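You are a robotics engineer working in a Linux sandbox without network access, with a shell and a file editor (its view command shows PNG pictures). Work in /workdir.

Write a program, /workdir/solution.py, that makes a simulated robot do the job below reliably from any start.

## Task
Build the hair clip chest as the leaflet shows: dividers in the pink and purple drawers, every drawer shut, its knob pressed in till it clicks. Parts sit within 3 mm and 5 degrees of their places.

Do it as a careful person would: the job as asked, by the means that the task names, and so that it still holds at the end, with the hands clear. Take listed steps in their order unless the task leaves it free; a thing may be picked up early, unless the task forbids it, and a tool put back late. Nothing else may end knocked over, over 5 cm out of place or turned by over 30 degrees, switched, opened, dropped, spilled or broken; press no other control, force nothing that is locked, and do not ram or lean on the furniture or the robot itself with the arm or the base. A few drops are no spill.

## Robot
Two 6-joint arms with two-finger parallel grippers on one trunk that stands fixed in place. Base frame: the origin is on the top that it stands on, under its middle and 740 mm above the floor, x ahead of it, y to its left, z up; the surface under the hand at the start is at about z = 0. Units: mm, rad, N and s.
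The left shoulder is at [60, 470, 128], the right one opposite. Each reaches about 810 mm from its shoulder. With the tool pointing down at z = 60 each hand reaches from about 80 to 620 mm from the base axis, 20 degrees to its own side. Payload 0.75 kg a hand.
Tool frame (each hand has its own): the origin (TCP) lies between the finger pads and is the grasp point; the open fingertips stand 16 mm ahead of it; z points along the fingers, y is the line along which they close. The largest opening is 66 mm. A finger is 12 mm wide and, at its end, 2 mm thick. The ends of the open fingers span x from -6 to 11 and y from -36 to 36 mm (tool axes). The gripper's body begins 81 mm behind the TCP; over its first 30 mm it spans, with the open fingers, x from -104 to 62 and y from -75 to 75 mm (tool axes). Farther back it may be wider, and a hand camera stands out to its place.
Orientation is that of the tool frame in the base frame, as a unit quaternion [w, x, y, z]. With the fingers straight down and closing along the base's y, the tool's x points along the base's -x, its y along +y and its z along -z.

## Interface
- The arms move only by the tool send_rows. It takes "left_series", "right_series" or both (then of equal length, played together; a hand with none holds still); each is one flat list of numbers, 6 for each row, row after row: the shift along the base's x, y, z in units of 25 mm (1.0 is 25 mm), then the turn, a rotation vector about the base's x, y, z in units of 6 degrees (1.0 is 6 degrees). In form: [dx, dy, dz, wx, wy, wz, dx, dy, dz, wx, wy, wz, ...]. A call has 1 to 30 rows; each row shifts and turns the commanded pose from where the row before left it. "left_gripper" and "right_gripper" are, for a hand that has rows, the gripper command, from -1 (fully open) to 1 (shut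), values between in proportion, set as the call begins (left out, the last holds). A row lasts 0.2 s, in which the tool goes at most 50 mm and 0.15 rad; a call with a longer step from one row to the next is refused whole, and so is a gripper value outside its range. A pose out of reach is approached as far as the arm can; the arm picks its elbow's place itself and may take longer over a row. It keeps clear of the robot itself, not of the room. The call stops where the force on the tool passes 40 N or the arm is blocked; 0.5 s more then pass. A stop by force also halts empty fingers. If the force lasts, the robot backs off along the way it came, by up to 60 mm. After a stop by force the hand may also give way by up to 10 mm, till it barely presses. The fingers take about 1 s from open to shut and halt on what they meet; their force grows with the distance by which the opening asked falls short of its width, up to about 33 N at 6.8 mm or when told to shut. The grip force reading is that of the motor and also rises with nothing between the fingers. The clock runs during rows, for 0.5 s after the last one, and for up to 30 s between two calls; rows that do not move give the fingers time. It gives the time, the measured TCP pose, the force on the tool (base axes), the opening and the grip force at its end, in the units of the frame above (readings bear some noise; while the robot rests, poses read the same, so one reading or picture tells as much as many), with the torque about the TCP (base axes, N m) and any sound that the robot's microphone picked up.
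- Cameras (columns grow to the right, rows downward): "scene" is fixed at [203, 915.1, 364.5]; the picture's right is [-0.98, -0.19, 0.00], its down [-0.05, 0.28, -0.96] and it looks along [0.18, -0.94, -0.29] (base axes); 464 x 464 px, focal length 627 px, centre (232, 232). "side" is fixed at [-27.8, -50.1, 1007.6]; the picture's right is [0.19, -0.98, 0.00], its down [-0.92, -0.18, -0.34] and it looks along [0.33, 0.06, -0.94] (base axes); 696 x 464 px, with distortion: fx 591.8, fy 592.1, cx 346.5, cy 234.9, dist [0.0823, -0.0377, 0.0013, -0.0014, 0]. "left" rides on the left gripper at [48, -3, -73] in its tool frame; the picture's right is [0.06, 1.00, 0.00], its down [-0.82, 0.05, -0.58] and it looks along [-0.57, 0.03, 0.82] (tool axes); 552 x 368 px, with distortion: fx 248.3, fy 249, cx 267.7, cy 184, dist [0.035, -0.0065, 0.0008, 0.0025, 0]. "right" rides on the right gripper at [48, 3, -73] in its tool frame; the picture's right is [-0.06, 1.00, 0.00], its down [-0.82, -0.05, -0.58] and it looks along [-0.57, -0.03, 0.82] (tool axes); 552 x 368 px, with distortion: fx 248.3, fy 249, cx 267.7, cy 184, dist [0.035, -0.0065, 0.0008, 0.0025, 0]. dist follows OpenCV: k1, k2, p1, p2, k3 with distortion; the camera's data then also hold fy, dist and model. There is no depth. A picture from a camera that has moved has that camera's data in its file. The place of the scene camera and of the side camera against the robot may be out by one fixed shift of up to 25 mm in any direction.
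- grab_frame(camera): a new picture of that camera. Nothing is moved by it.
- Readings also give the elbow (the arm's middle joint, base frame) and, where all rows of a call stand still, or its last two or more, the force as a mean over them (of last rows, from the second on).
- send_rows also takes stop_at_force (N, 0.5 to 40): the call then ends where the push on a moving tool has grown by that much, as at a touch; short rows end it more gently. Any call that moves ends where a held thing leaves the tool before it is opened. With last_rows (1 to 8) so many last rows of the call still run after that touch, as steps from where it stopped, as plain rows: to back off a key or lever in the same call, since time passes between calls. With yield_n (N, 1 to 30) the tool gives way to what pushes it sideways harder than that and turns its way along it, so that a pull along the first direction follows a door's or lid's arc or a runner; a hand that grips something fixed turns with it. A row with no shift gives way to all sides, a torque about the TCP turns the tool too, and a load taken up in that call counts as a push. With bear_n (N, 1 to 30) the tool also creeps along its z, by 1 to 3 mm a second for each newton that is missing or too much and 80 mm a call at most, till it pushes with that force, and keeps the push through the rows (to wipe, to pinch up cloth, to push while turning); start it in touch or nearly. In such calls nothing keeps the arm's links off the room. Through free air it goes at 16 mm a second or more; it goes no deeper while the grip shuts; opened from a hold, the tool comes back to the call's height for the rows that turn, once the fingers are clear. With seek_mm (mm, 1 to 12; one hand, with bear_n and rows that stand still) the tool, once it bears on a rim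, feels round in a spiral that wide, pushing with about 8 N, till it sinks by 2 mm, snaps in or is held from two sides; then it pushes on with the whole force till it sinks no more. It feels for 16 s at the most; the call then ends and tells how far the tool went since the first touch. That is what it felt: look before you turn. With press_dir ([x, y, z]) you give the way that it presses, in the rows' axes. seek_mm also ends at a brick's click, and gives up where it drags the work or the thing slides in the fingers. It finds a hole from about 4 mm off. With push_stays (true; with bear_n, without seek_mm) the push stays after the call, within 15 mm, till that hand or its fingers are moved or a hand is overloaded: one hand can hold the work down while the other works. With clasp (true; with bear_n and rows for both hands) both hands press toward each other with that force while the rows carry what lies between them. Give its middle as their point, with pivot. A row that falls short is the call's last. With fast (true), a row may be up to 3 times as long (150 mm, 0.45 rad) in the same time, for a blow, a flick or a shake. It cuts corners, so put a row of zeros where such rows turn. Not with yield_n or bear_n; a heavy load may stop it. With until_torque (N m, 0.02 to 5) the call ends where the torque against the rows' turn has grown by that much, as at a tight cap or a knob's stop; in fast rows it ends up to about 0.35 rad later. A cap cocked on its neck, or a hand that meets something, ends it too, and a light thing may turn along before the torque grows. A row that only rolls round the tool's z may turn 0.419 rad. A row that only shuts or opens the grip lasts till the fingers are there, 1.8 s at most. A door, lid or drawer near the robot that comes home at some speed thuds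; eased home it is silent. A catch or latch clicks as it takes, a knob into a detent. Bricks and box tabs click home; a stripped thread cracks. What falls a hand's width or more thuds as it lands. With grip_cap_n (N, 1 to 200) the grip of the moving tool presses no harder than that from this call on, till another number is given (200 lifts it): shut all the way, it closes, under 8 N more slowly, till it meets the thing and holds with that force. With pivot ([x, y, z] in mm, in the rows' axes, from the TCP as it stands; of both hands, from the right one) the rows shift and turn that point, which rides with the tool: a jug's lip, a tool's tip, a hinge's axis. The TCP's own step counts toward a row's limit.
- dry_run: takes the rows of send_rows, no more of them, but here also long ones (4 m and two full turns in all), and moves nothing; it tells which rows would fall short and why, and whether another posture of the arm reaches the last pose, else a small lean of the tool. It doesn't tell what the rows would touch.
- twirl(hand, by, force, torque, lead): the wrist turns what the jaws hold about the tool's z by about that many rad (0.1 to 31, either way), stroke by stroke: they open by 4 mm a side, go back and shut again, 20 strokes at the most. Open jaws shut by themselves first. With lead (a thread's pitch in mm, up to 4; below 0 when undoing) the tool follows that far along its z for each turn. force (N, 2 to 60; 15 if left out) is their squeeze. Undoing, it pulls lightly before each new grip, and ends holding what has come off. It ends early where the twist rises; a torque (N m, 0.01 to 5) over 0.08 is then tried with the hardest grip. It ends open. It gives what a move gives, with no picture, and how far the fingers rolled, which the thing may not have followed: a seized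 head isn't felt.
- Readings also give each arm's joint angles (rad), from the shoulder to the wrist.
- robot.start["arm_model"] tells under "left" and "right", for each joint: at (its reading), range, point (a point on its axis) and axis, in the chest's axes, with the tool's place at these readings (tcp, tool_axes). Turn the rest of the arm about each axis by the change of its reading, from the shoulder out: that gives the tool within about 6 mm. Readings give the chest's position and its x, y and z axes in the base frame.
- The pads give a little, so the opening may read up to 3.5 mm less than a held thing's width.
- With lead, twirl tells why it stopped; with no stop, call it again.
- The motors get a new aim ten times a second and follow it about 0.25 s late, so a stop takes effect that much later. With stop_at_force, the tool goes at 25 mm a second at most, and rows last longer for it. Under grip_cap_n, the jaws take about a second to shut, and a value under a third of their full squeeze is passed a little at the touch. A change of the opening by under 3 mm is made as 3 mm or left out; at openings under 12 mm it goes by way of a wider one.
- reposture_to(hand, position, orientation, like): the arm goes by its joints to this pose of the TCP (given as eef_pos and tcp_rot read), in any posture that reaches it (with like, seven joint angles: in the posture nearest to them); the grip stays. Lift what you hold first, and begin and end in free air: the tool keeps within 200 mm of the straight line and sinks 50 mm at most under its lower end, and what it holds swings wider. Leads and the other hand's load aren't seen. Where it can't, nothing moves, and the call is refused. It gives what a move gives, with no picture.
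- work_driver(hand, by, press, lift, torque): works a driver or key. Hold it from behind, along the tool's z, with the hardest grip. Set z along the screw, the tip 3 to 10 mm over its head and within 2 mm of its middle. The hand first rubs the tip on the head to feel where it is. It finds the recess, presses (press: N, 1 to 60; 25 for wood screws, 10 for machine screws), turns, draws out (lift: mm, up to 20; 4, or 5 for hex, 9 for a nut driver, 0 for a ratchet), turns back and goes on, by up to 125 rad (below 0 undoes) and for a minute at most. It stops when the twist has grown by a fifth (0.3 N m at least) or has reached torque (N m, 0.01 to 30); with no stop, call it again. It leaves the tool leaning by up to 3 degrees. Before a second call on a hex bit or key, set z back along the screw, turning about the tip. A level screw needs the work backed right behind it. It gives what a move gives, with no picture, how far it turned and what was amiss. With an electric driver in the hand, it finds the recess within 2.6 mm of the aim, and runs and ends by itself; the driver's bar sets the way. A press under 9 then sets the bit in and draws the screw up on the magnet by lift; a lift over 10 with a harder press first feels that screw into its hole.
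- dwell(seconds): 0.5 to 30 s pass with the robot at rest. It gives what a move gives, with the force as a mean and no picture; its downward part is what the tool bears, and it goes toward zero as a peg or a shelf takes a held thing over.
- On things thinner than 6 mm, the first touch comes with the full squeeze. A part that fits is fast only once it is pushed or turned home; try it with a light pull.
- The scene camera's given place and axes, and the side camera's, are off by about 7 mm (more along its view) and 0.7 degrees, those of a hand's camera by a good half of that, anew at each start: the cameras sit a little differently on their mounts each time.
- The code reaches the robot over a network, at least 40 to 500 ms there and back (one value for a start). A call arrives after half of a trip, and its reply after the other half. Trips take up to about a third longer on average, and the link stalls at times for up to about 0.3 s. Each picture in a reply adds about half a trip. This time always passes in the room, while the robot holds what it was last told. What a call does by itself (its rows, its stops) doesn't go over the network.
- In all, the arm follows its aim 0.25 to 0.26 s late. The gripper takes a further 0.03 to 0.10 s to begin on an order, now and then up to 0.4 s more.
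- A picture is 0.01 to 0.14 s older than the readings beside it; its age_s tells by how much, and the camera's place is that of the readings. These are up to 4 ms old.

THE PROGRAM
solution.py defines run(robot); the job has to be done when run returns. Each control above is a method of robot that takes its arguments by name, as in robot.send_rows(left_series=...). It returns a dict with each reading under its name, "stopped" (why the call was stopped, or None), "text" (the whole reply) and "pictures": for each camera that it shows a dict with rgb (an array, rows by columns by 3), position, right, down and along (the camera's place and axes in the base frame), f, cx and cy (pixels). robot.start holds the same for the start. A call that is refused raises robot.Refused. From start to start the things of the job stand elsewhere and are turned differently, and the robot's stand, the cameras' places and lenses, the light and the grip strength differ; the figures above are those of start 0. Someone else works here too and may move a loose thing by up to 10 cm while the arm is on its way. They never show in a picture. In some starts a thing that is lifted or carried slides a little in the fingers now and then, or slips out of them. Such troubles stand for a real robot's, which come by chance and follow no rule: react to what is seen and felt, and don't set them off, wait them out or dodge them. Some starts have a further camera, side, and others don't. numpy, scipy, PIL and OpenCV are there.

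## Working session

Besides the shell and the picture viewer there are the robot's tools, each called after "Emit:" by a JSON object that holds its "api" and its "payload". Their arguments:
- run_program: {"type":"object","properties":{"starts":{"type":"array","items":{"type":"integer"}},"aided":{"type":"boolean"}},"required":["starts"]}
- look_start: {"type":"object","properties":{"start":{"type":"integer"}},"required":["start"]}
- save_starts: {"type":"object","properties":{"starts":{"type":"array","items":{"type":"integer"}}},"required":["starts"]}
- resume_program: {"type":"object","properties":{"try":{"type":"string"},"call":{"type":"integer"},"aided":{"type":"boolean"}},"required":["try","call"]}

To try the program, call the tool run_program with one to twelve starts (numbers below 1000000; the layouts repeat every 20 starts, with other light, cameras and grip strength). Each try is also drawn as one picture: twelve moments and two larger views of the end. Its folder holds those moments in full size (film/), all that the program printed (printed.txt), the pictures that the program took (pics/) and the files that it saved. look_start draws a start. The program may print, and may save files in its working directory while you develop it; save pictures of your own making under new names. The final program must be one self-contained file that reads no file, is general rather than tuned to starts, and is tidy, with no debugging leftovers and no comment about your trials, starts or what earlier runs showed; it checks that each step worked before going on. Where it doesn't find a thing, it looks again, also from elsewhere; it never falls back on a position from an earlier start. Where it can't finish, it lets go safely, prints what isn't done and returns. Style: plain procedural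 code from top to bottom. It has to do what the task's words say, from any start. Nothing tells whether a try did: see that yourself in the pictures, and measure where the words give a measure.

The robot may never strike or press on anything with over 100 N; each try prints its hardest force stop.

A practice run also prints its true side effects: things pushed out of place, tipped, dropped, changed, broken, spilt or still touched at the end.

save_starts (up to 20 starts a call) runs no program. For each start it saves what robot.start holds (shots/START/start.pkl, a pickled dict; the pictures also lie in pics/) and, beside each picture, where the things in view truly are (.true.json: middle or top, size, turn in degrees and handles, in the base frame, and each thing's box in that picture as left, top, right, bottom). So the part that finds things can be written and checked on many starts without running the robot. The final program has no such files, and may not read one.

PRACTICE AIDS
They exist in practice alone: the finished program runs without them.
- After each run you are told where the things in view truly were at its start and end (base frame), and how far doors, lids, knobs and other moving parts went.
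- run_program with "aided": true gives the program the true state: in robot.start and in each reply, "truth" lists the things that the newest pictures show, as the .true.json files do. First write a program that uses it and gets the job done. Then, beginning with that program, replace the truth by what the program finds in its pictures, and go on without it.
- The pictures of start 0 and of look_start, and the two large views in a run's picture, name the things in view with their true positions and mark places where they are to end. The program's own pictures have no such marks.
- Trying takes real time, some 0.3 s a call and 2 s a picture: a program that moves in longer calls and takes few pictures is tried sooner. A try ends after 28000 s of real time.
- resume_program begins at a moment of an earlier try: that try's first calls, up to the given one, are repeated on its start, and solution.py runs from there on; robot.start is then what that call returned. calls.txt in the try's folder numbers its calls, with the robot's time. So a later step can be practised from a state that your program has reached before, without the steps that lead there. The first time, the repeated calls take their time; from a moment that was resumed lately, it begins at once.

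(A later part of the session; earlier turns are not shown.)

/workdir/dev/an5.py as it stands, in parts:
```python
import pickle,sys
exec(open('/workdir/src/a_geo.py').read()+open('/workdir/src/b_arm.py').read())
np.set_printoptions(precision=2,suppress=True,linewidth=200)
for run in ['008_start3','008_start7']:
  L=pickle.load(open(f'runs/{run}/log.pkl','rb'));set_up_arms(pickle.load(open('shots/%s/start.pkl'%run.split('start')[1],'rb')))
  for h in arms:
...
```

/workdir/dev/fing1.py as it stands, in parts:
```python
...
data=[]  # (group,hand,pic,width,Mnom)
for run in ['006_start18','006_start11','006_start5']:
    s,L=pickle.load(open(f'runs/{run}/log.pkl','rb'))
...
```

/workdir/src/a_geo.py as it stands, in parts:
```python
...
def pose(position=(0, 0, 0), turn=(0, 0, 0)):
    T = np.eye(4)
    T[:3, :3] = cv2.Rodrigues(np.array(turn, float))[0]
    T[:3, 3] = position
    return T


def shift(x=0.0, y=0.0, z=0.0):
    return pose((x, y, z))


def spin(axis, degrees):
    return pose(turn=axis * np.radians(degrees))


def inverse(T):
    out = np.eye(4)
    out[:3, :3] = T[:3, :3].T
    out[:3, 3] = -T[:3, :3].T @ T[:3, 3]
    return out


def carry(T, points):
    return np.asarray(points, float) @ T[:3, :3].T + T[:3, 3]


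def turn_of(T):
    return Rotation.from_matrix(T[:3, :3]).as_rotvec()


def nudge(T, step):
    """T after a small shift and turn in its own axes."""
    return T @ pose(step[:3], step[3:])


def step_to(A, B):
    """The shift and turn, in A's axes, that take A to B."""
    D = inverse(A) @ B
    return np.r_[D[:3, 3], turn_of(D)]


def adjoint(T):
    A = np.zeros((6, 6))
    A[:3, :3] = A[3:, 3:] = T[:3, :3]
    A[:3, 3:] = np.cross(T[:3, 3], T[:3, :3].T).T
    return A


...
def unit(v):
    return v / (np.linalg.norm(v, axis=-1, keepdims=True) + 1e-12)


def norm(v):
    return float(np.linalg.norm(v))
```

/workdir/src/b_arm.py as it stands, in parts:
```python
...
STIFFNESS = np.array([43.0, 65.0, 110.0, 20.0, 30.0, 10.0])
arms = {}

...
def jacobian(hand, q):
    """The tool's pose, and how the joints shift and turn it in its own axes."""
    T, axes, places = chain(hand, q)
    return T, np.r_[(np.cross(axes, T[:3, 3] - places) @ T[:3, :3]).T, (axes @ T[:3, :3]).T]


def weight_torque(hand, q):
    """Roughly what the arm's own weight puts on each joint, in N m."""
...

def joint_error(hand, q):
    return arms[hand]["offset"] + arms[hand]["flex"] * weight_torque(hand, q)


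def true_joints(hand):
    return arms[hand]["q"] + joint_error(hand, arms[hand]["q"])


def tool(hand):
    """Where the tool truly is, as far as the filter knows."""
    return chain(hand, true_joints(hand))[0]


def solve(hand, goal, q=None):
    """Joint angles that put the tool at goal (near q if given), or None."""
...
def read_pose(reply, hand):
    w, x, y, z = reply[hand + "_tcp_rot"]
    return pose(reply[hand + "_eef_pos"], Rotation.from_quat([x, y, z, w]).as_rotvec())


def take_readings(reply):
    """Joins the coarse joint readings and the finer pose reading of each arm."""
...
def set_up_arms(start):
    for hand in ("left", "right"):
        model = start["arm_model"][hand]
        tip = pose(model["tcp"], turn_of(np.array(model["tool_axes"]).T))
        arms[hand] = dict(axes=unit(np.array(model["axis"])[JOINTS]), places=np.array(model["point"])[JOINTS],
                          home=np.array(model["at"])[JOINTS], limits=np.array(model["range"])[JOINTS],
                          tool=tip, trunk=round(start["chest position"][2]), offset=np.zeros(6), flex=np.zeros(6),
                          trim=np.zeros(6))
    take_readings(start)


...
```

```bash
cd /workdir; cat > src/c_model.py <<'E'


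# ---------------------------------------------------------------- the parts' shapes
# A part's origin is the middle of its foot; x runs along its width and its front faces -y.

PLINTH, FLOOR, STOREY = 18.0, 4.3, 39.2
DRAWER_HEIGHT, HOLE_HEIGHT, SLOT_Y = 34.0, 17.0, 3.2


def tier_boxes(z):
    top = z + STOREY
    return [(-68, 68, -50, 50, z, z + FLOOR), (-68, -60, -50, 50, z, top), (60, 68, -50, 50, z, top),
            (-68, 68, 44.8, 50, z, top), (-3, 3, -50, 50, z, top)]


DRAWER_BOXES = [(-28, 28, -47, 47, 0, 3), (-28, -25, -47, 47, 0, DRAWER_HEIGHT), (25, 28, -47, 47, 0, DRAWER_HEIGHT),
                (-28, 28, 44, 47, 0, DRAWER_HEIGHT), (-28, 28, -47, -41, 0, DRAWER_HEIGHT)]
BOXES = dict(base=tier_boxes(PLINTH) + [(-78, 78, -59, 59, 0, PLINTH)], tier=tier_boxes(0),
             top=[(-68, 68, -50, 50, 0, 8), (-30, 30, -5, 5, 26, 36)], divider=[(-24.5, 24.5, -1.5, 1.5, 0, 28)],
             purple=DRAWER_BOXES, green=DRAWER_BOXES, pink=DRAWER_BOXES, knob=[(-5, 5, -5, 5, 14, 19)])
COLOUR = dict(base="wood", tier="wood", top="wood", divider="white", purple="purple", green="green", pink="pink",
              knob="brass")
shapes = {}


def inside(boxes, points):
    return ((points[:, None] > boxes[:, 0::2]) & (points[:, None] < boxes[:, 1::2])).all(2).any(1)


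def hidden(boxes, eye, points):
    """Which points a box hides from the eye."""
    d = points - eye + 1e-9
    low, high = (boxes[:, 0::2] + 0.15 - eye) / d[:, None], (boxes[:, 1::2] - 0.15 - eye) / d[:, None]
    enter, leave = np.minimum(low, high).max(2), np.maximum(low, high).min(2)
    return ((enter < leave) & (enter < 1) & (leave > 0)).any(1)


def box_edges(boxes, spacing):
    """Samples of the outer edges: point, the normals of the two faces, the length that each stands for."""
    rows = []
    for box in boxes:
        for a in range(3):
            b, c = (a + 1) % 3, (a + 2) % 3
            length = box[2 * a + 1] - box[2 * a]
            count = max(1, int(round(length / spacing)))
            for i, j in ((0, 0), (0, 1), (1, 0), (1, 1)):
                for k in range(count):
                    point = np.zeros(3)
                    point[[a, b, c]] = box[2 * a] + (k + 0.5) * length / count, box[2 * b + i], box[2 * c + j]
                    rows.append(np.r_[point, np.eye(3)[b] * (2 * i - 1), np.eye(3)[c] * (2 * j - 1), length / count])
    E = np.array(rows)
    p, m, n = E[:, :3], 0.2 * E[:, 3:6], 0.2 * E[:, 6:9]
    return np.unique(E[~(inside(boxes, p + m - n) | inside(boxes, p - m + n) | inside(boxes, p + m + n))].round(4), axis=0)


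def shape(kind):
    if kind not in shapes:
        boxes = np.array(BOXES[kind], float)
        E = box_edges(boxes, 1.5 if kind == "divider" else 3.0)
        if kind == "base":
            E = E[(np.abs(E[:, 0]) < 69) | (np.abs(E[:, 1]) < 50.5)]
        if kind in ("purple", "green", "pink"):
            ring = [np.array([np.cos(a), 0, np.sin(a)]) for a in np.arange(12) * np.pi / 6]
            E = np.r_[E, [np.r_[2.6 * r + (0, -47, HOLE_HEIGHT), -Y, -r, 1.5] for r in ring]]
        shapes[kind] = dict(boxes=boxes, edges=E, low=boxes[:, 0::2].min(0), high=boxes[:, 1::2].max(0))
    return shapes[kind]
E
cat > src/d_vis.py <<'E'


# ---------------------------------------------------------------- pictures

# The finger's outline in tool axes, with y counted outward from the middle of its pad.
FINGER_LINES = np.array([[(13.35, 14.8, -13.9), (7.57, 2.83, 14.3)], [(8.48, 0.14, 16.0), (-2.0, -0.16, 15.4)],
                         [(-2.9, 0.11, 14.6), (-21.26, 5.19, -36.1)]])
FINGER_HULLS = [[(8.5, 0, 16), (7.6, 2.8, 16), (-2.4, 0, 16), (19.7, 28, -45), (-30, 7.5, -60), (-30, 40, -60)],
                [(25.2, 5, -45), (25.2, 70, -45), (-30, 7.5, -60), (-30, 70, -60)]]
TABLE_CHROMA = np.array([0.32, 0.03])


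def project(view, points):
    """Pixels of points given in the camera's axes."""
    z = np.maximum(points[..., 2], 1.0)
    x, y = points[..., 0] / z, points[..., 1] / z
    k1, k2, p1, p2, k3 = view["dist"]
    r = np.minimum(x * x + y * y, 3.0)
    g = 1 + r * (k1 + r * (k2 + r * k3))
    return np.stack([view["f"] * (x * g + 2 * p1 * x * y + p2 * (r + 2 * x * x)) + view["cx"] - 0.5,
                     view["fy"] * (y * g + p1 * (r + 2 * y * y) + 2 * p2 * x * y) + view["cy"] - 0.5], -1)


def rays(view, pixels):
    K = np.array([[view["f"], 0, view["cx"] - 0.5], [0, view["fy"], view["cy"] - 0.5], [0, 0, 1]])
    flat = cv2.undistortPoints(np.array(pixels, float).reshape(-1, 1, 2), K, np.array(view["dist"], float)).reshape(-1, 2)
    return np.c_[flat, np.ones(len(flat))]


def pixel_jacobian(view, T, points):
    """Pixels of a part's points, and how they move with small steps of the part."""
    pixels = project(view, carry(T, points))
    steps = np.diag([1e-2] * 3 + [1e-4] * 3)
    return pixels, np.stack([(project(view, carry(nudge(T, s), points)) - pixels) / s.sum() for s in steps], -1)


def sample(image, pixels, how=cv2.INTER_LINEAR):
    grid = pixels.reshape(len(pixels), -1, 2).astype(np.float32)
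    return cv2.remap(image, grid, None, how, borderMode=cv2.BORDER_REPLICATE).reshape(pixels.shape[:-1] + image.shape[2:])


def blur(image, sigma):
    return cv2.GaussianBlur(image.astype(np.float32), (0, 0), sigma)


def chroma(rgb):
    L = np.log(blur(rgb, 1.0) + 6)
    return np.dstack([L[..., 0] - L[..., 2], L[..., 1] - (L[..., 0] + L[..., 2]) / 2])


def balance_colours(hand, view):
    """Takes the table, the commonest bright and mildly warm colour, as the camera's reference."""
    c, light = chroma(view["rgb"]), blur(view["rgb"].mean(2), 1.0)
    table = (light > 0.6 * np.percentile(light, 90)) & (np.abs(c - TABLE_CHROMA) < (0.18, 0.1)).all(2)
    arms[hand]["cast"] = np.median(c[table], axis=0) - TABLE_CHROMA
    arms[hand]["light"] = float(np.median(light[table]))


def colour_mask(view, colour):
    """How much each pixel looks like the colour, from 0 to 1."""
    if colour not in view:
        u, v = np.moveaxis(view["chroma"], 2, 0)
        light = blur(view["rgb"].mean(2), 0.7) / arms[view["hand"]]["light"]
        margins = dict(wood=[(u - 0.5) / 0.12, (v + 0.08) / 0.05, (0.2 * u + 0.05 - v) / 0.05],
                       brass=[(u - 0.62) / 0.12, (v - 0.2 * u + 0.02) / 0.03],
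                       purple=[(-0.16 - v) / 0.08, (0.06 - u) / 0.1], pink=[(-0.13 - v) / 0.08, (u - 0.12) / 0.1],
                       green=[(v - 0.16) / 0.08, (0.25 - u) / 0.1],
                       white=[(0.2 - np.abs(u - 0.03)) / 0.06, (0.1 - np.abs(v)) / 0.05, (light - 0.66) / 0.12])[colour]
        view[colour] = (np.clip(0.5 + np.min(margins, axis=0), 0, 1) * view["free"]).astype(np.float32)
    return view[colour]


def finger_points(points, width):
    """Points of one finger's outline for both fingers, in tool axes."""
    one = np.array(points, float) + (0, width / 2, 0)
    return one * (1, -1, 1), one


def make_view(hand, picture):
    arm = arms[hand]
    view = dict(picture, hand=hand, fy=picture.get("fy", picture["f"]), dist=picture.get("dist", [0.0] * 5))
    view["smooth"] = blur(view["rgb"], 0.7) * (110 / arm["light"])
    view["chroma"] = chroma(view["rgb"]) - arm["cast"]
    covered = np.zeros(view["rgb"].shape[:2], np.uint8)
    for hull in FINGER_HULLS:
        for points in finger_points(hull, arm["width"]):
            pixels = project(view, carry(inverse(arm["mount"]), points))
            cv2.fillConvexPoly(covered, cv2.convexHull(pixels.round().astype(np.int32)), 1)
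    view["free"] = cv2.dilate(covered, np.ones((7, 7), np.uint8)) == 0
    return view


def in_view(view, points):
    """Which points (camera's axes) show in the picture, clear of the fingers."""
    pixels = project(view, points)
    height, width = view["free"].shape
    good = (points[..., 2] > 15) & (pixels > 3).all(-1) & (pixels < (width - 4, height - 4)).all(-1)
    at = np.where(good[..., None], pixels, 0).astype(int)
    return good & view["free"][at[..., 1], at[..., 0]]


def edge_offsets(image, pixels, normals, reach):
    """Along each normal: the offsets tried, where the change peaks (finely), and the change there."""
    offsets = np.arange(-reach - 1, reach + 1.01, 0.5)
    line = pixels[:, None] + normals[:, None] * offsets[:, None]
    side = normals[:, None, ::-1] * (1, -1)
    profile = sum(sample(image, line + side * s, cv2.INTER_CUBIC) for s in (-1.2, 0, 1.2)) / 3
    change = np.linalg.norm(profile[:, 2:] - profile[:, :-2], axis=2)
    before, here, after = change[:, :-2], change[:, 1:-1], change[:, 2:]
    peaks = (here >= after) & (here > before)
    fine = offsets[2:-2] + 0.25 * peaks * (before - after) / np.minimum(before - 2 * here + after, -1e-6)
    return fine, here * peaks


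def find_mount(hand, picture, reply):
    """Where the camera sits on the hand, from the outline of the open fingers. Returns its covariance."""
    arm = arms[hand]
    axes = np.array([picture["right"], picture["down"], picture["along"]]).T
    nominal = inverse(read_pose(reply, hand)) @ pose(picture["position"], turn_of(axes))
    arm["mount"] = nominal
    view = make_view(hand, picture)
    along = np.concatenate([[a + (b - a) * f for f in np.linspace(*span)]
                            for (a, b), span in zip(FINGER_LINES, ((0.03, 0.97, 20), (0.2, 0.8, 6), (0.03, 0.97, 20)))])
    ahead = along + 0.3 * np.repeat(unit(FINGER_LINES[:, 1] - FINGER_LINES[:, 0]), (20, 6, 20), axis=0)
    points, further = np.vstack(finger_points(along, arm["width"])), np.vstack(finger_points(ahead, arm["width"]))
    seen = carry(inverse(nominal), points)
    tangents = unit(project(view, carry(inverse(nominal), further)) - project(view, seen))
    outward = tangents[:, ::-1] * (-1, 1) * np.sign(points[:, 1:2])
    light = np.log(blur(view["rgb"].max(2), 2.0) + 30)
    grid = np.stack(np.meshgrid(np.arange(-9, 10), np.arange(-9, 10), np.arange(-18, 19, 1.5)), -1).reshape(-1, 3)
    pixels = project(view, seen - grid[:, None])
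    contrast = np.minimum(sample(light, pixels + 3 * outward) - sample(light, pixels - 3 * outward), 0.5).mean(1)
    mount = nudge(nominal, np.r_[grid[contrast.argmax()], 0, 0, 0])
    prior = np.diag(1 / np.array([5, 5, 7, 0.006, 0.006, 0.006]) ** 2)
    for reach in (5, 4, 3, 2, 2, 2):
        pixels, J = pixel_jacobian(view, np.eye(4), carry(inverse(mount), points))
        fine, change = edge_offsets(view["smooth"], pixels, outward, reach)
        dark = 1 / (sample(light, pixels[:, None] + outward[:, None] * (fine[..., None] - 2.5)) - 2.5) ** 4
        best = (change * dark).argmax(1)[:, None]
        miss, strength = np.take_along_axis(fine, best, 1)[:, 0], np.take_along_axis(change, best, 1)[:, 0]
        A = -np.einsum("ni,nij->nj", outward, J)
        weight = np.minimum(strength / 20, 1) / (1 + (miss / (0.25 * reach)) ** 2)
        information = A.T @ (A * weight[:, None]) + prior
        mount = nudge(mount, np.linalg.solve(information, A.T @ (weight * miss) + prior @ step_to(mount, nominal)))
    arm["mount"] = mount
    return np.linalg.inv(information) + np.diag([0.3, 0.3, 0.6, 0.001, 0.001, 0.001]) ** 2


# ---------------------------------------------------------------- fitting a part to a picture

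def outline(view, kind, T, blockers):
    """The edge samples that show of a part at T in the camera's axes; blockers are other parts there."""
    eye = inverse(T)[:3, 3]
    E = shape(kind)["edges"]
    facing = np.stack([(unit(eye - E[:, :3]) * E[:, k:k + 3]).sum(1) for k in (3, 6)], 1)
    keep = (facing.max(1) > 0.05) & in_view(view, carry(T, E[:, :3]))
    keep[keep] = ~hidden(shape(kind)["boxes"], eye, E[keep, :3])
    for other, place in blockers:
        into = inverse(place) @ T
        boxes, p, m, n = shape(other)["boxes"], E[keep, :3], E[keep, 3:6], E[keep, 6:9]
        touching = inside(boxes, carry(into, p + 1.6 * m - n)) | inside(boxes, carry(into, p + 1.6 * n - m))
        keep[keep] = ~(hidden(boxes, inverse(place)[:3, 3], carry(into, p)) | touching & (COLOUR[other] == COLOUR[kind]))
    E, facing = E[keep], facing[keep]
    pixels, J = pixel_jacobian(view, T, E[:, :3])
    tangents = project(view, carry(T, E[:, :3] + 0.1 * np.cross(E[:, 3:6], E[:, 6:9]))) - pixels
    normals = unit(tangents[:, ::-1] * (-1, 1))
    onto_face = np.where((facing[:, 0] > facing[:, 1])[:, None], -E[:, 6:9], -E[:, 3:6])
    normals *= np.where((np.einsum("nij,nj->ni", J[..., :3], onto_face) * normals).sum(1) > 0, -1, 1)[:, None]
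    return dict(points=E[:, :3], pixels=pixels, normals=normals, J=J, rim=facing.min(1) < 0,
                size=np.minimum(np.linalg.norm(tangents, axis=1) * 10 * E[:, 9] / 6, 1),
                tinted=(E[:, 2] > PLINTH + 0.1) | (kind != "base"))


def edge_maps(view, sigma):
    """For each of eight directions, how near each pixel is to an edge across that direction."""
    if "edges" not in view:
        gx, gy = cv2.Sobel(view["smooth"], -1, 1, 0) / 8, cv2.Sobel(view["smooth"], -1, 0, 1) / 8
        xx, xy, yy = (gx * gx).sum(2), (gx * gy).sum(2), (gy * gy).sum(2)
        across = [np.sqrt(np.abs(xx * c * c + 2 * xy * c * s + yy * s * s))
                  for c, s in ((np.cos(a), np.sin(a)) for a in np.arange(8) * np.pi / 8)]
        view["edges"] = [np.where(view["free"], np.clip((across[k] - 1.3 * across[(k + 4) % 8] - 0.6) / 4, 0, 1), 0.15)
                         for k in range(8)]
    if ("edges", sigma) not in view:
        view["edges", sigma] = np.vstack([blur(image, sigma) for image in view["edges"]])
    return view["edges", sigma]


def search(view, kind, T, spread, blockers):
    """Narrows a wide guess (T, with covariance spread) down by rounds of random tries."""
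    rng = np.random.default_rng(0)
    height, width = view["free"].shape
    tint = np.where(view["free"], colour_mask(view, COLOUR[kind]), 0.5)
    for _ in range(9):
        edge = outline(view, kind, T, blockers)
        if len(edge["points"]) < 12:
            break
        pick = rng.permutation(len(edge["points"]))[:140]
        pixels, normals, J, rim, tinted = (edge[key][pick] for key in ("pixels", "normals", "J", "rim", "tinted"))
        scatter = np.sqrt(np.einsum("nij,jk,nik->", J, spread, J) / len(J) / 2)
        if scatter < 0.8:
            break
        sigma = 1.0 if scatter < 3 else 2.0 if scatter < 8 else 4.0
        tries = rng.standard_normal((1500, 6)) @ np.linalg.cholesky(spread).T
        at = np.clip(pixels + np.einsum("nij,kj->kni", J, tries), 0, (width - 1, height - 1))
        layer = np.round(np.arctan2(normals[:, 1], normals[:, 0]) / np.pi * 8) % 8 * height
        score = sample(edge_maps(view, sigma), at + np.c_[0 * layer, layer]).mean(1) * (1 + sigma / 2)
        soft = blur(tint, sigma)
        score += (sample(soft, at - normals * sigma) * tinted).mean(1)
        score -= (sample(soft, at + normals * (1 + 1.5 * sigma)) * rim * tinted).mean(1) * 0.7
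        best = tries[np.argsort(-score)[:25]]
        T, spread = nudge(T, best[:8].mean(0)), np.cov(best.T) + 0.1 * spread
    return T


def refine(view, kind, T, guess, spread, blockers):
    """Draws the part's edges onto those of the picture. Returns the fit, or None if too little shows."""
    tint, prior = colour_mask(view, COLOUR[kind]), np.linalg.inv(spread)
    for reach in (3, 2.5, 2, 1.5, 1.5):
        edge = outline(view, kind, T, blockers)
        pixels, normals = edge["pixels"], edge["normals"]
        if len(pixels) < 12:
            return None
        fine, change = edge_offsets(view["smooth"], pixels, normals, reach)
        coloured = sample(tint, pixels[:, None] + normals[:, None] * (fine[..., None] - 1.5))
        coloured = np.where(edge["tinted"][:, None], np.minimum(1.0, 0.1 + 2 * coloured), 1.0)
        merit = np.clip(change / 8 - 0.2, 0, 1) * coloured
        best = (merit * np.exp(-0.5 * (fine / (0.7 * reach)) ** 2)).argmax(1)[:, None]
        miss, merit = np.take_along_axis(fine, best, 1)[:, 0], np.take_along_axis(merit, best, 1)[:, 0]
        A, step = np.einsum("ni,nij->nj", normals, edge["J"]), np.zeros(6)
        for _ in range(4):
            weight = merit * edge["size"] / (1 + ((miss - A @ step) / (0.25 * reach)) ** 2) / 0.35 ** 2
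            step = np.linalg.solve(A.T @ (A * weight[:, None]) + prior, A.T @ (weight * miss) + prior @ step_to(T, guess))
        T, miss = nudge(T, step), miss - A @ step
    matched = np.minimum(4 * merit, 1) * np.exp(-0.5 * (miss / 0.6) ** 2) * edge["size"]
    U, strength, V = np.linalg.svd(A * np.sqrt(weight)[:, None], full_matrices=False)
    return dict(kind=kind, pose=T, rows=strength[:, None] * V, miss=U.T @ (np.sqrt(weight) * miss), support=matched.sum(),
                quality=matched.sum() / edge["size"].sum(), pixels=pixels, matched=matched / edge["size"])


def fit_part(view, kind, guess, spread, blockers):
    return refine(view, kind, search(view, kind, guess, spread, blockers), guess, spread, blockers)
E
cat > src/e_filter.py <<'E'


# ---------------------------------------------------------------- the filter
# Per arm it keeps 24 numbers: joint offsets, flex under weight, a local joint error, the camera's mount.
# Per part it keeps a pose: in the base frame, or in the tool's axes while a hand holds the part.

parts = {}
belief = {}


def sigmas(along, turn):
    """A covariance from standard deviations along the axes (mm) and about them (degrees)."""
    return np.diag(np.r_[along * np.ones(3), np.radians(turn) * np.ones(3)] ** 2)


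def set_up_filter(start):
    belief["P"] = np.zeros((48, 48))
    for k, (hand, arm) in enumerate(arms.items()):
        picture = start["pictures"][hand]
        balance_colours(hand, picture)
        arm["slot"] = 24 * k
        block = np.diag(np.r_[[0.04] * 6, [0.0, 0.002, 0.003, 0.02, 0.02, 0.0], [LOCAL_ERROR] * 6, np.zeros(6)] ** 2)
        block[18:, 18:] = find_mount(hand, picture, start)
        belief["P"][24 * k:24 * k + 24, 24 * k:24 * k + 24] = block


def put(name, T, spread, kind=None, hand=None):
    """Enters a part, or sets its pose anew."""
    if name not in parts:
        parts[name] = dict(kind=kind, slot=len(belief["P"]), built=False)
        belief["P"] = np.pad(belief["P"], (0, 6))
    part, P = parts[name], belief["P"]
    own = slice(part["slot"], part["slot"] + 6)
    P[own], P[:, own] = 0, 0
    P[own, own] = spread
    part.update(pose=T, hand=hand)


def loosen(names, spread):
    """Allows that the parts have moved as one, by spread in the axes of the first."""
    G = np.zeros((len(belief["P"]), 6))
    for name in names:
        G[parts[name]["slot"]:parts[name]["slot"] + 6] = adjoint(inverse(where(name)) @ where(names[0]))
    belief["P"] += G @ spread @ G.T


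def where(name):
    part = parts[name]
    return tool(part["hand"]) @ part["pose"] if part["hand"] else part["pose"]


def camera(hand):
    return tool(hand) @ arms[hand]["mount"]


def arm_rows(hand, T, with_mount):
    """How the filter's numbers move a frame at T that rides on the hand, in that frame's axes."""
    arm = arms[hand]
    at, J = jacobian(hand, true_joints(hand))
    J = adjoint(inverse(T) @ at) @ J
    G = np.zeros((6, len(belief["P"])))
    G[:, arm["slot"]:arm["slot"] + 18] = np.c_[J, J * weight_torque(hand, arm["q"]), J]
    if with_mount:
        G[:, arm["slot"] + 18:arm["slot"] + 24] = adjoint(inverse(T) @ at @ arm["mount"])
    return G


def expect(hand, name):
    """The part's pose in the camera's axes, and how the filter's numbers move it."""
    part, T = parts[name], where(name)
    G = -arm_rows(hand, T, True)
    G[:, part["slot"]:part["slot"] + 6] = np.eye(6)
    if part["hand"]:
        G += arm_rows(part["hand"], T, False)
    return inverse(camera(hand)) @ T, G


def absorb(hand, name, fit):
    """Corrects the filter by a fit of the part in the hand's picture."""
    P, A = belief["P"], fit["rows"]
    noise = np.eye(6) + A @ sigmas(0.12, 0.1) @ A.T
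    done = np.zeros(len(P))
    for _ in range(3):
        T, G = expect(hand, name)
        H = A @ G
        gain = np.linalg.solve(H @ P @ H.T + noise, H @ P).T
        step = gain @ (fit["miss"] - A @ step_to(fit["pose"], T) + H @ done) - done
        done += step
        for arm in arms.values():
            own = step[arm["slot"]:arm["slot"] + 24]
            arm.update(offset=arm["offset"] + own[:6], flex=arm["flex"] + own[6:12], local=arm["local"] + own[12:18],
                       mount=nudge(arm["mount"], own[18:]))
        for part in parts.values():
            part["pose"] = nudge(part["pose"], step[part["slot"]:part["slot"] + 6])
    P -= gain @ H @ P
    belief["P"] = (P + P.T) / 2


def age_arms():
    """Forgets the local joint errors as the arms move on."""
    P = belief["P"]
    for hand, arm in arms.items():
        own, kept = slice(arm["slot"] + 12, arm["slot"] + 18), local_share(hand, arm["q"])
        P[own] *= kept
        P[:, own] *= kept
        P[own, own] += np.eye(6) * (1 - kept ** 2) * LOCAL_ERROR ** 2
        arm.update(local=arm["local"] * kept, looked=arm["q"])


def look(robot, hand):
    picture = robot.grab_frame(camera=hand)["pictures"][hand]
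    age_arms()
    return make_view(hand, picture)


def blockers_of(hand, name, T):
    """The other known parts that may hide a part at T from the hand's camera, in the camera's axes."""
    to_camera, found = inverse(camera(hand)), []
    for other, part in parts.items():
        if other != name and not part.get("lost"):
            place = to_camera @ where(other)
            share = np.clip(place[:3, 3] @ T[:3, 3] / (T[:3, 3] @ T[:3, 3]), 0, 1)
            if norm(place[:3, 3] - share * T[:3, 3]) < 160:
                found.append((part["kind"], place))
    return found


def measure(view, name, extra=0):
    """Fits a known part where the filter expects it, give or take extra. Returns the fit, or None."""
    hand = view["hand"]
    T, G = expect(hand, name)
    spread = 2 * G @ belief["P"] @ G.T + sigmas(0.3, 0.3) + extra
    return fit_part(view, parts[name]["kind"], T, spread, blockers_of(hand, name, T))


# ---------------------------------------------------------------- finding parts

def guesses(view, kind, height, count):
    """Poses, standing at the height, where the picture has the part's colour and outline."""
    rng, form = np.random.default_rng(0), shape(kind)
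    tint = colour_mask(view, COLOUR[kind])
    rows, columns = np.nonzero(tint > 0.7)
    if len(rows) < 20:
        return []
    eye, pick = camera(view["hand"]), rng.integers(len(rows), size=12000)
    low, high = (shape("tier")["low"] + PLINTH * Z, shape("tier")["high"] + PLINTH * Z) if kind == "base" else (form["low"], form["high"])
    low, high = (low, high * (1, 1, 0) + 8 * Z) if kind == "top" else (low, high)
    d = rays(view, np.c_[columns[pick], rows[pick]]) @ eye[:3, :3].T
    spots = eye[:3, 3] + d * ((height + (low[2] + high[2]) / 2 - eye[2, 3]) / np.minimum(d[:, 2], -1e-3))[:, None]
    spots = spots[(spots[:, 0] > 40) & (spots[:, 0] < 560) & (np.abs(spots[:, 1]) < 560), :2]
    if not len(spots):
        return []
    yaws = rng.uniform(0, np.pi, len(spots))
    ring = np.array([(x, y) for x in (-1, -0.5, 0, 0.5, 1) for y in (-1, -0.5, 0, 0.5, 1) if max(abs(x), abs(y)) == 1])
    soft = blur(np.where(view["free"], tint, 0.4), 1.0 if kind in ("divider", "knob") else 2.0)

    def tint_at(flat, z):
        x = spots[:, :1] + np.outer(np.cos(yaws), flat[:, 0]) - np.outer(np.sin(yaws), flat[:, 1])
        y = spots[:, 1:] + np.outer(np.sin(yaws), flat[:, 0]) + np.outer(np.cos(yaws), flat[:, 1])
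        points = carry(inverse(eye), np.stack([x, y, 0 * x + height + z], -1))
        return np.where(in_view(view, points), sample(soft, project(view, points)), 0.4)

    within, around = ring * np.maximum(high[:2] - 4, 0), ring * (high[:2] + 6)
    score = (tint_at(within, high[2]) + tint_at(within, (low[2] + high[2]) / 2)).mean(1) / 2
    score -= np.minimum(tint_at(around, high[2]), tint_at(around, low[2])).mean(1)
    found = []
    while len(found) < count and score.max() > 0.25:
        k = score.argmax()
        found.append(shift(*spots[k], height) @ spin(Z, np.degrees(yaws[k])))
        close = np.linalg.norm(spots - spots[k], axis=1) < max(12, 0.6 * high[:2].min())
        score[close & ((np.abs(np.sin(yaws - yaws[k])) < 0.5) | (kind == "knob"))] = -1
    return found
E
python3 - <<'E'
s=open('/workdir/src/b_arm.py').read()
s=s.replace('''def joint_error(hand, q):
    return arms[hand]["offset"] + arms[hand]["flex"] * weight_torque(hand, q)
''','''def local_share(hand, q):
    """How much of the joint error found at the last look still holds at q."""
    return 0.93 * np.exp(-norm(q - arms[hand]["looked"]) / 0.6)


def joint_error(hand, q):
    arm = arms[hand]
    return arm["offset"] + arm["flex"] * weight_torque(hand, q) + arm["local"] * local_share(hand, q)
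''').replace("trim=np.zeros(6))","local=np.zeros(6), looked=np.zeros(6), trim=np.zeros(6))").replace("arms = {}","LOCAL_ERROR = 0.0013\narms = {}")
open('/workdir/src/b_arm.py','w').write(s)
E
cat > dev/lib.py <<'E'
import glob,pickle,time,sys
for _f in sorted(glob.glob('/workdir/src/[a-e]_*.py')): exec(compile(open(_f).read(),_f,'exec'))
np.set_printoptions(precision=2,suppress=True,linewidth=200)
def bright(a):
    a=a.astype(float); return np.clip(255*(a/np.percentile(a,99.5))**0.8,0,255).astype(np.uint8)
def draw(view,fits,k=1.5,mask=True):
    im=cv2.resize(bright(view['rgb'][:,:,::-1]),None,fx=k,fy=k,interpolation=cv2.INTER_CUBIC)
    if mask:
        for c in cv2.findContours((~view['free']).astype(np.uint8),cv2.RETR_LIST,cv2.CHAIN_APPROX_SIMPLE)[0]: cv2.polylines(im,[(c*k).astype(np.int32)],True,(255,255,0))
    for f in fits:
        if not f: continue
        for u,m in zip(f['pixels'],f['matched']): cv2.circle(im,tuple(np.round(((u+.5)*k-.5)*8).astype(int)),8,(0,255,0) if m>.4 else (0,0,255),-1,cv2.LINE_AA,3)
        cv2.putText(im,'%s %.2f'%(f['kind'],f['quality']),tuple((f['pixels'].mean(0)*k-(30,0)).astype(int)),0,.45,(255,0,0),1,cv2.LINE_AA)
    return im
def sheet(ims,cols=2,path='/workdir/v/a.jpg'):
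    ims=list(ims)+[ims[0]*0]*(-len(ims)%cols);cv2.imwrite(path,np.vstack([np.hstack(ims[i:i+cols]) for i in range(0,len(ims),cols)]))
def kind_of(n):
    for k in('base','tier','top','divider','purple','green','pink','knob'):
        if k in n: return k
def truth_pose(t): return shift(t['centre'][0],t['centre'][1],t['foot_top_z'][0])@spin(Z,t['yaw'])
def reset(s):
    arms.clear();parts.clear();belief.clear();set_up_arms(s);set_up_filter(s)
E
cat > dev/tv1.py <<'E'
from lib import *
ims=[]
for run in ['006_start18','006_start11','006_start5']:
    s,L=pickle.load(open(f'runs/{run}/log.pkl','rb'));reset(s)
    print(run,[(h,arms[h]['mount'][:3,3],arms[h]['cast'],arms[h]['light']) for h in arms])
    tr={}
    for i,t in enumerate(s['truth']):
        k=kind_of(t['name'])
        if k in('knob',): continue
        put(k+str(i),truth_pose(t),sigmas(np.array([5,5,.5]),np.array([.2,.2,3])),k);tr[k+str(i)]=truth_pose(t)
    for i,(h,p,R,r,pic) in enumerate(L[:76]):
        if i<48 and i%5: continue
        t0=time.time();take_readings(r);age_arms();v=make_view(h,pic);F=[];msg=''
        for n in sorted(parts,key=lambda n:-in_view(v,carry(expect(h,n)[0],shape(parts[n]['kind'])['edges'][:,:3])).mean()):
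            T,G=expect(h,n)
            if in_view(v,carry(T,shape(parts[n]['kind'])['edges'][:,:3])).mean()<.5 or T[2,3]>330: continue
            f=measure(v,n);F.append(f)
            if f:
                msg+=' %s %.2f (%.1f)'%(n,f['quality'],norm(carry(f['pose'],(0,0,20))-carry(T,(0,0,20))))
                if f['quality']>.55 and parts[n]['kind'] not in('top','divider'): absorb(h,n,f)
        if run=='006_start18' or i%10==0: print(i,h,'%.1fs'%(time.time()-t0),msg)
        if i in(0,50,63,70): ims.append(draw(v,F,1))
    for n in parts: print('   ',n,step_to(tr[n],where(n))*[1,1,1,57,57,57],end=';')
    print();print([(h,arms[h]['offset']*1e3,arms[h]['flex']*1e3) for h in arms])
sheet(ims,3)
E
python3 dev/tv1.py
```

```text
006_start18 [('left', array([ 41.68,  -3.63, -66.27]), array([0.04, 0.02]), 119.91870880126953), ('right', array([ 51.33,   6.53, -77.68]), array([0.07, 0.03]), 88.88529968261719)]
0 left 0.3s  base0 0.81 (3.3) purple6 0.69 (3.5)
5 left 0.4s  divider7 0.66 (10.6) divider11 0.41 (39.2) divider13 0.57 (8.8) base0 0.89 (6.8) purple6 0.93 (5.4) divider5 0.22 (8.8)
10 left 0.1s  base0 0.79 (1.0)
15 left 0.1s  base0 0.85 (1.2)
20 left 0.2s  divider13 0.56 (3.2) base0 0.90 (0.4)
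25 right 0.3s  base0 0.88 (1.0) green9 0.94 (2.0) divider7 0.57 (2.2) divider11 0.55 (3.4) divider13 0.59 (2.9)
30 right 0.2s  base0 0.90 (1.4) divider7 0.46 (8.9) divider11 0.60 (23.4) divider13 0.60 (19.6) green9 0.79 (1.3)
35 right 0.1s  divider13 0.66 (3.3) base0 0.76 (1.5)
40 right 0.1s  base0 0.83 (0.2)
45 right 0.4s  divider7 0.61 (2.2) divider11 0.60 (2.1) divider13 0.63 (1.8) base0 0.78 (1.1) purple4 0.81 (2.1) divider5 0.72 (2.8) green9 0.83 (0.5) purple6 0.91 (1.6)
48 right 0.3s  purple4 0.86 (2.1) green9 0.77 (1.2) pink10 0.89 (2.1) purple6 0.89 (1.4) green8 0.88 (3.1)
49 right 0.2s  green9 0.78 (0.8) purple6 0.92 (0.4) pink10 0.94 (0.4)
50 right 0.2s  purple6 0.78 (2.0) green9 0.83 (0.4) purple4 0.88 (0.5) base0 0.58 (1.7)
51 right 0.3s  purple4 0.86 (1.5) pink10 0.94 (0.3) purple6 0.89 (0.7) green8 0.95 (1.3) pink12 0.82 (1.5)
52 right 0.2s  green9 0.75 (0.5) purple6 0.81 (0.4) pink10 0.90 (0.2) purple4 0.93 (0.2)
53 right 0.2s  purple4 0.81 (1.1) pink12 0.85 (0.9) green8 0.97 (0.2) pink10 0.92 (0.3)
54 right 0.2s  purple4 0.87 (0.3) pink10 0.92 (0.3) purple6 0.89 (0.4) green9 0.86 (0.1) pink12 0.78 (0.4)
55 right 0.2s  purple4 0.85 (1.2) pink12 0.87 (0.2) green8 0.94 (0.1) pink10 0.94 (0.2) purple6 0.84 (0.2)
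56 right 0.1s  green9 0.84 (0.4) purple4 0.88 (0.2)
57 right 0.1s  purple6 0.86 (1.1) pink10 0.85 (0.4)
58 right 0.2s  pink12 0.83 (1.0) pink10 0.92 (0.3) green8 0.90 (0.4) purple4 0.84 (0.2) purple6 0.89 (0.3)
59 right 0.1s  purple4 0.85 (0.7) pink10 0.98 (0.3)
60 right 0.2s  green9 0.74 (0.5) purple4 0.86 (0.3) pink10 0.88 (0.4) purple6 0.86 (0.3)
61 right 0.2s  purple4 0.85 (0.7) pink10 0.99 (0.4) pink12 0.82 (0.7) green8 0.87 (0.9) purple6 0.85 (0.2)
62 left 0.3s  divider11 0.66 (1.0) top3 0.59 (3.1) divider7 0.79 (1.4) divider13 0.49 (21.6)
63 left 0.3s  divider5 0.55 (3.1) divider11 0.58 (2.4) tier2 0.81 (3.1) divider7 0.56 (2.6) tier1 0.92 (2.7)
64 left 0.3s  divider7 0.62 (1.7) divider11 0.55 (1.6) divider13 0.25 (23.9) top3 0.66 (2.8) divider5 0.79 (2.2)
65 left 0.3s  divider5 0.64 (2.2) divider7 0.53 (2.3) tier2 0.79 (1.0) top3 0.52 (8.0) tier1 0.63 (0.6)
66 left 0.1s  tier2 0.80 (1.4) tier1 0.82 (0.2)
67 left 0.2s  tier2 0.82 (1.1) divider5 0.58 (2.2) divider7 0.62 (1.6)
68 left 0.3s  divider5 0.53 (1.8) divider7 0.47 (2.6) divider11 0.46 (3.8) divider13 0.55 (3.5) top3 0.57 (3.9) tier1 0.90 (2.2)
69 left 0.3s  divider5 0.57 (2.2) divider7 0.72 (16.7) tier2 0.81 (0.6) tier1 0.88 (0.1) divider13 0.50 (1.4)
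70 left 0.3s  divider5 0.59 (1.7) tier2 0.89 (0.3) divider7 0.44 (1.4) divider13 0.54 (1.2) divider11 0.51 (1.4) top3 0.55 (3.1)
71 left 0.3s  top3 0.65 (2.5) divider5 0.56 (1.8) divider7 0.49 (1.6) divider11 0.49 (1.5) divider13 0.32 (2.3)
72 left 0.2s  tier2 0.92 (0.6) divider7 0.57 (1.4) divider5 0.53 (1.4) tier1 0.94 (0.2)
73 left 0.3s  top3 0.59 (2.7) divider5 0.54 (2.3) divider7 0.72 (1.8) divider11 0.52 (1.7) divider13 0.55 (1.5)
74 left 0.3s  tier2 0.85 (0.7) divider5 0.59 (1.7) divider7 0.61 (1.4) divider11 0.64 (1.2) divider13 0.74 (6.6) tier1 0.94 (0.4)
75 left 0.3s  divider5 0.65 (1.4) divider7 0.48 (1.2) base0 0.87 (1.1) divider13 0.26 (6.1)
    base0 [-0.85 -1.59  0.85 -0.05  0.19 -0.11];    tier1 [-1.57  0.46  0.61 -0.11  0.13 -0.13];    tier2 [-1.33  0.52  0.25 -0.17  0.11 -0.02];    top3 [0. 0. 0. 0. 0. 0.];    purple4 [ 0.03  0.83 -0.34 -0.03 -0.13  0.45];    divider5 [0. 0. 0. 0. 0. 0.];    purple6 [-0.8   1.37 -0.42  0.05 -0.06  0.36];    divider7 [0. 0. 0. 0. 0. 0.];    green8 [ 0.85  0.83 -0.21  0.19 -0.61  0.5 ];    green9 [-0.04  1.35 -0.64  0.02 -0.08  0.4 ];    pink10 [ 0.38  0.92  0.01  0.09 -0.17  0.45];    divider11 [0. 0. 0. 0. 0. 0.];    pink12 [ 0.47  2.27 -0.69  0.03 -0.39  0.63];    divider13 [0. 0. 0. 0. 0. 0.];
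[('left', array([  3.76,   6.85, -16.11, -15.63,  16.41,  51.43]), array([ 0.  , -0.  ,  1.05,  5.46, -8.14,  0.  ])), ('right', array([-7.25,  4.68, 12.39, 13.81,  0.54, 36.03]), array([ 0.  , -0.04, -4.19,  0.23, -3.99,  0.  ]))]
006_start11 [('left', array([ 47.28,  -0.47, -68.63]), array([ 0.03, -0.  ]), 112.52490234375), ('right', array([ 51.63,   1.95, -70.22]), array([ 0.06, -0.  ]), 97.4073486328125)]
0 left 0.2s  purple6 0.78 (5.9) base0 0.70 (1.1)
10 left 0.2s  base0 0.79 (0.9) top3 0.56 (7.6)
20 left 0.2s  base0 0.73 (0.6) top3 0.57 (6.6)
30 right 0.1s  base0 0.78 (1.4)
40 right 0.1s  base0 0.89 (0.4)
50 right 0.2s  green9 0.85 (1.7) base0 0.82 (2.4) purple6 0.67 (0.7)
60 right 0.2s  green9 0.68 (1.4) purple6 0.81 (0.2) pink10 0.93 (0.2) purple4 0.85 (0.1)
70 left 0.4s  divider11 0.62 (3.1) divider7 0.64 (2.9) tier2 0.81 (0.3) divider13 0.28 (10.4) divider5 0.70 (3.0) top3 0.62 (4.2)
    base0 [-3.63  1.86 -0.11 -0.    0.16  0.44];    tier1 [-2.63 -0.92  0.48 -0.12  0.04  0.54];    tier2 [-4.06 -0.66 -0.16 -0.19  0.1   0.61];    top3 [0. 0. 0. 0. 0. 0.];    purple4 [-2.52  5.59 -0.05 -0.19 -0.07  0.68];    divider5 [0. 0. 0. 0. 0. 0.];    purple6 [-1.97  4.26 -0.03 -0.07  0.08  0.67];    divider7 [0. 0. 0. 0. 0. 0.];    green8 [-0.77  6.76 -0.67 -0.01 -0.59  0.73];    green9 [-3.77  5.53 -0.35  0.07  0.17  0.67];    pink10 [-1.69  5.7   0.45 -0.12 -0.11  0.69];    divider11 [0. 0. 0. 0. 0. 0.];    pink12 [-2.05  6.85 -0.21  0.13 -0.43  0.88];    divider13 [0. 0. 0. 0. 0. 0.];
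[('left', array([ -6.73,   3.44,  -9.37, -10.26,   8.94,  -7.83]), array([ 0.  , -0.28,  2.43,  1.36, -6.74,  0.  ])), ('right', array([ 14.58,   0.5 ,  16.17, -16.48, -37.95,  28.81]), array([ 0.  ,  0.64, -4.64, -1.26, -6.27,  0.  ]))]
006_start5 [('left', array([ 46.39,  -6.34, -75.06]), array([0.  , 0.01]), 91.27883911132812), ('right', array([ 45.92,   1.46, -66.99]), array([-0.04,  0.  ]), 90.67529296875)]
0 left 0.3s  base0 0.79 (26.9) divider13 0.73 (2.7) top3 0.66 (11.5)
10 left 0.3s  divider13 0.67 (8.7) base0 0.79 (0.7) divider11 0.68 (11.1) top3 0.58 (16.3) divider7 0.98 (28.0)
20 left 0.3s  divider11 0.74 (26.9) divider13 0.59 (10.7) base0 0.88 (1.1) divider7 0.60 (10.3) top3 0.59 (17.1)
30 right 0.1s  base0 0.91 (3.1) divider13 0.47 (11.4)
40 right 0.1s  base0 0.82 (1.4)
50 right 0.2s  green9 0.76 (1.2) purple6 0.83 (0.2) purple4 0.87 (0.7)
60 right 0.2s  purple4 0.82 (0.8) pink10 0.87 (0.2) pink12 0.79 (0.2) green9 0.72 (0.2) green8 0.87 (0.5) purple6 0.80 (0.3)
70 left 0.2s  divider5 0.58 (11.6) tier2 0.83 (0.6) top3 0.60 (9.7) tier1 0.95 (0.6)
    base0 [ 6.04 -7.48  0.84  0.1   0.31  0.03];    tier1 [ -2.23 -11.8    0.52   0.12   0.11   0.24];    tier2 [ -2.84 -11.66   0.61   0.04   0.04   0.34];    top3 [0. 0. 0. 0. 0. 0.];    purple4 [-1.12 -8.4  -0.23 -0.04 -0.12  0.3 ];    divider5 [0. 0. 0. 0. 0. 0.];    purple6 [-1.29 -7.95 -0.65  0.31 -0.03  0.24];    divider7 [0. 0. 0. 0. 0. 0.];    green8 [-0.72 -8.02 -0.12  0.25 -0.6   0.41];    green9 [-1.35 -7.71 -0.87  0.15 -0.04  0.28];    pink10 [-1.14 -8.2  -0.03  0.25 -0.2   0.33];    divider11 [0. 0. 0. 0. 0. 0.];    pink12 [-0.48 -7.3  -0.68  0.18 -0.43  0.49];    divider13 [0. 0. 0. 0. 0. 0.];
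[('left', array([-2.07, -0.06, -9.79, -9.92, 67.32, 22.57]), array([  0.  ,  -0.55,   2.48,   9.55, -13.68,   0.  ])), ('right', array([-6.78, -2.38, 15.25, 20.03, 34.27, 17.06]), array([ 0.  , -0.11, -2.53, -2.82, -9.07,  0.  ]))]
```

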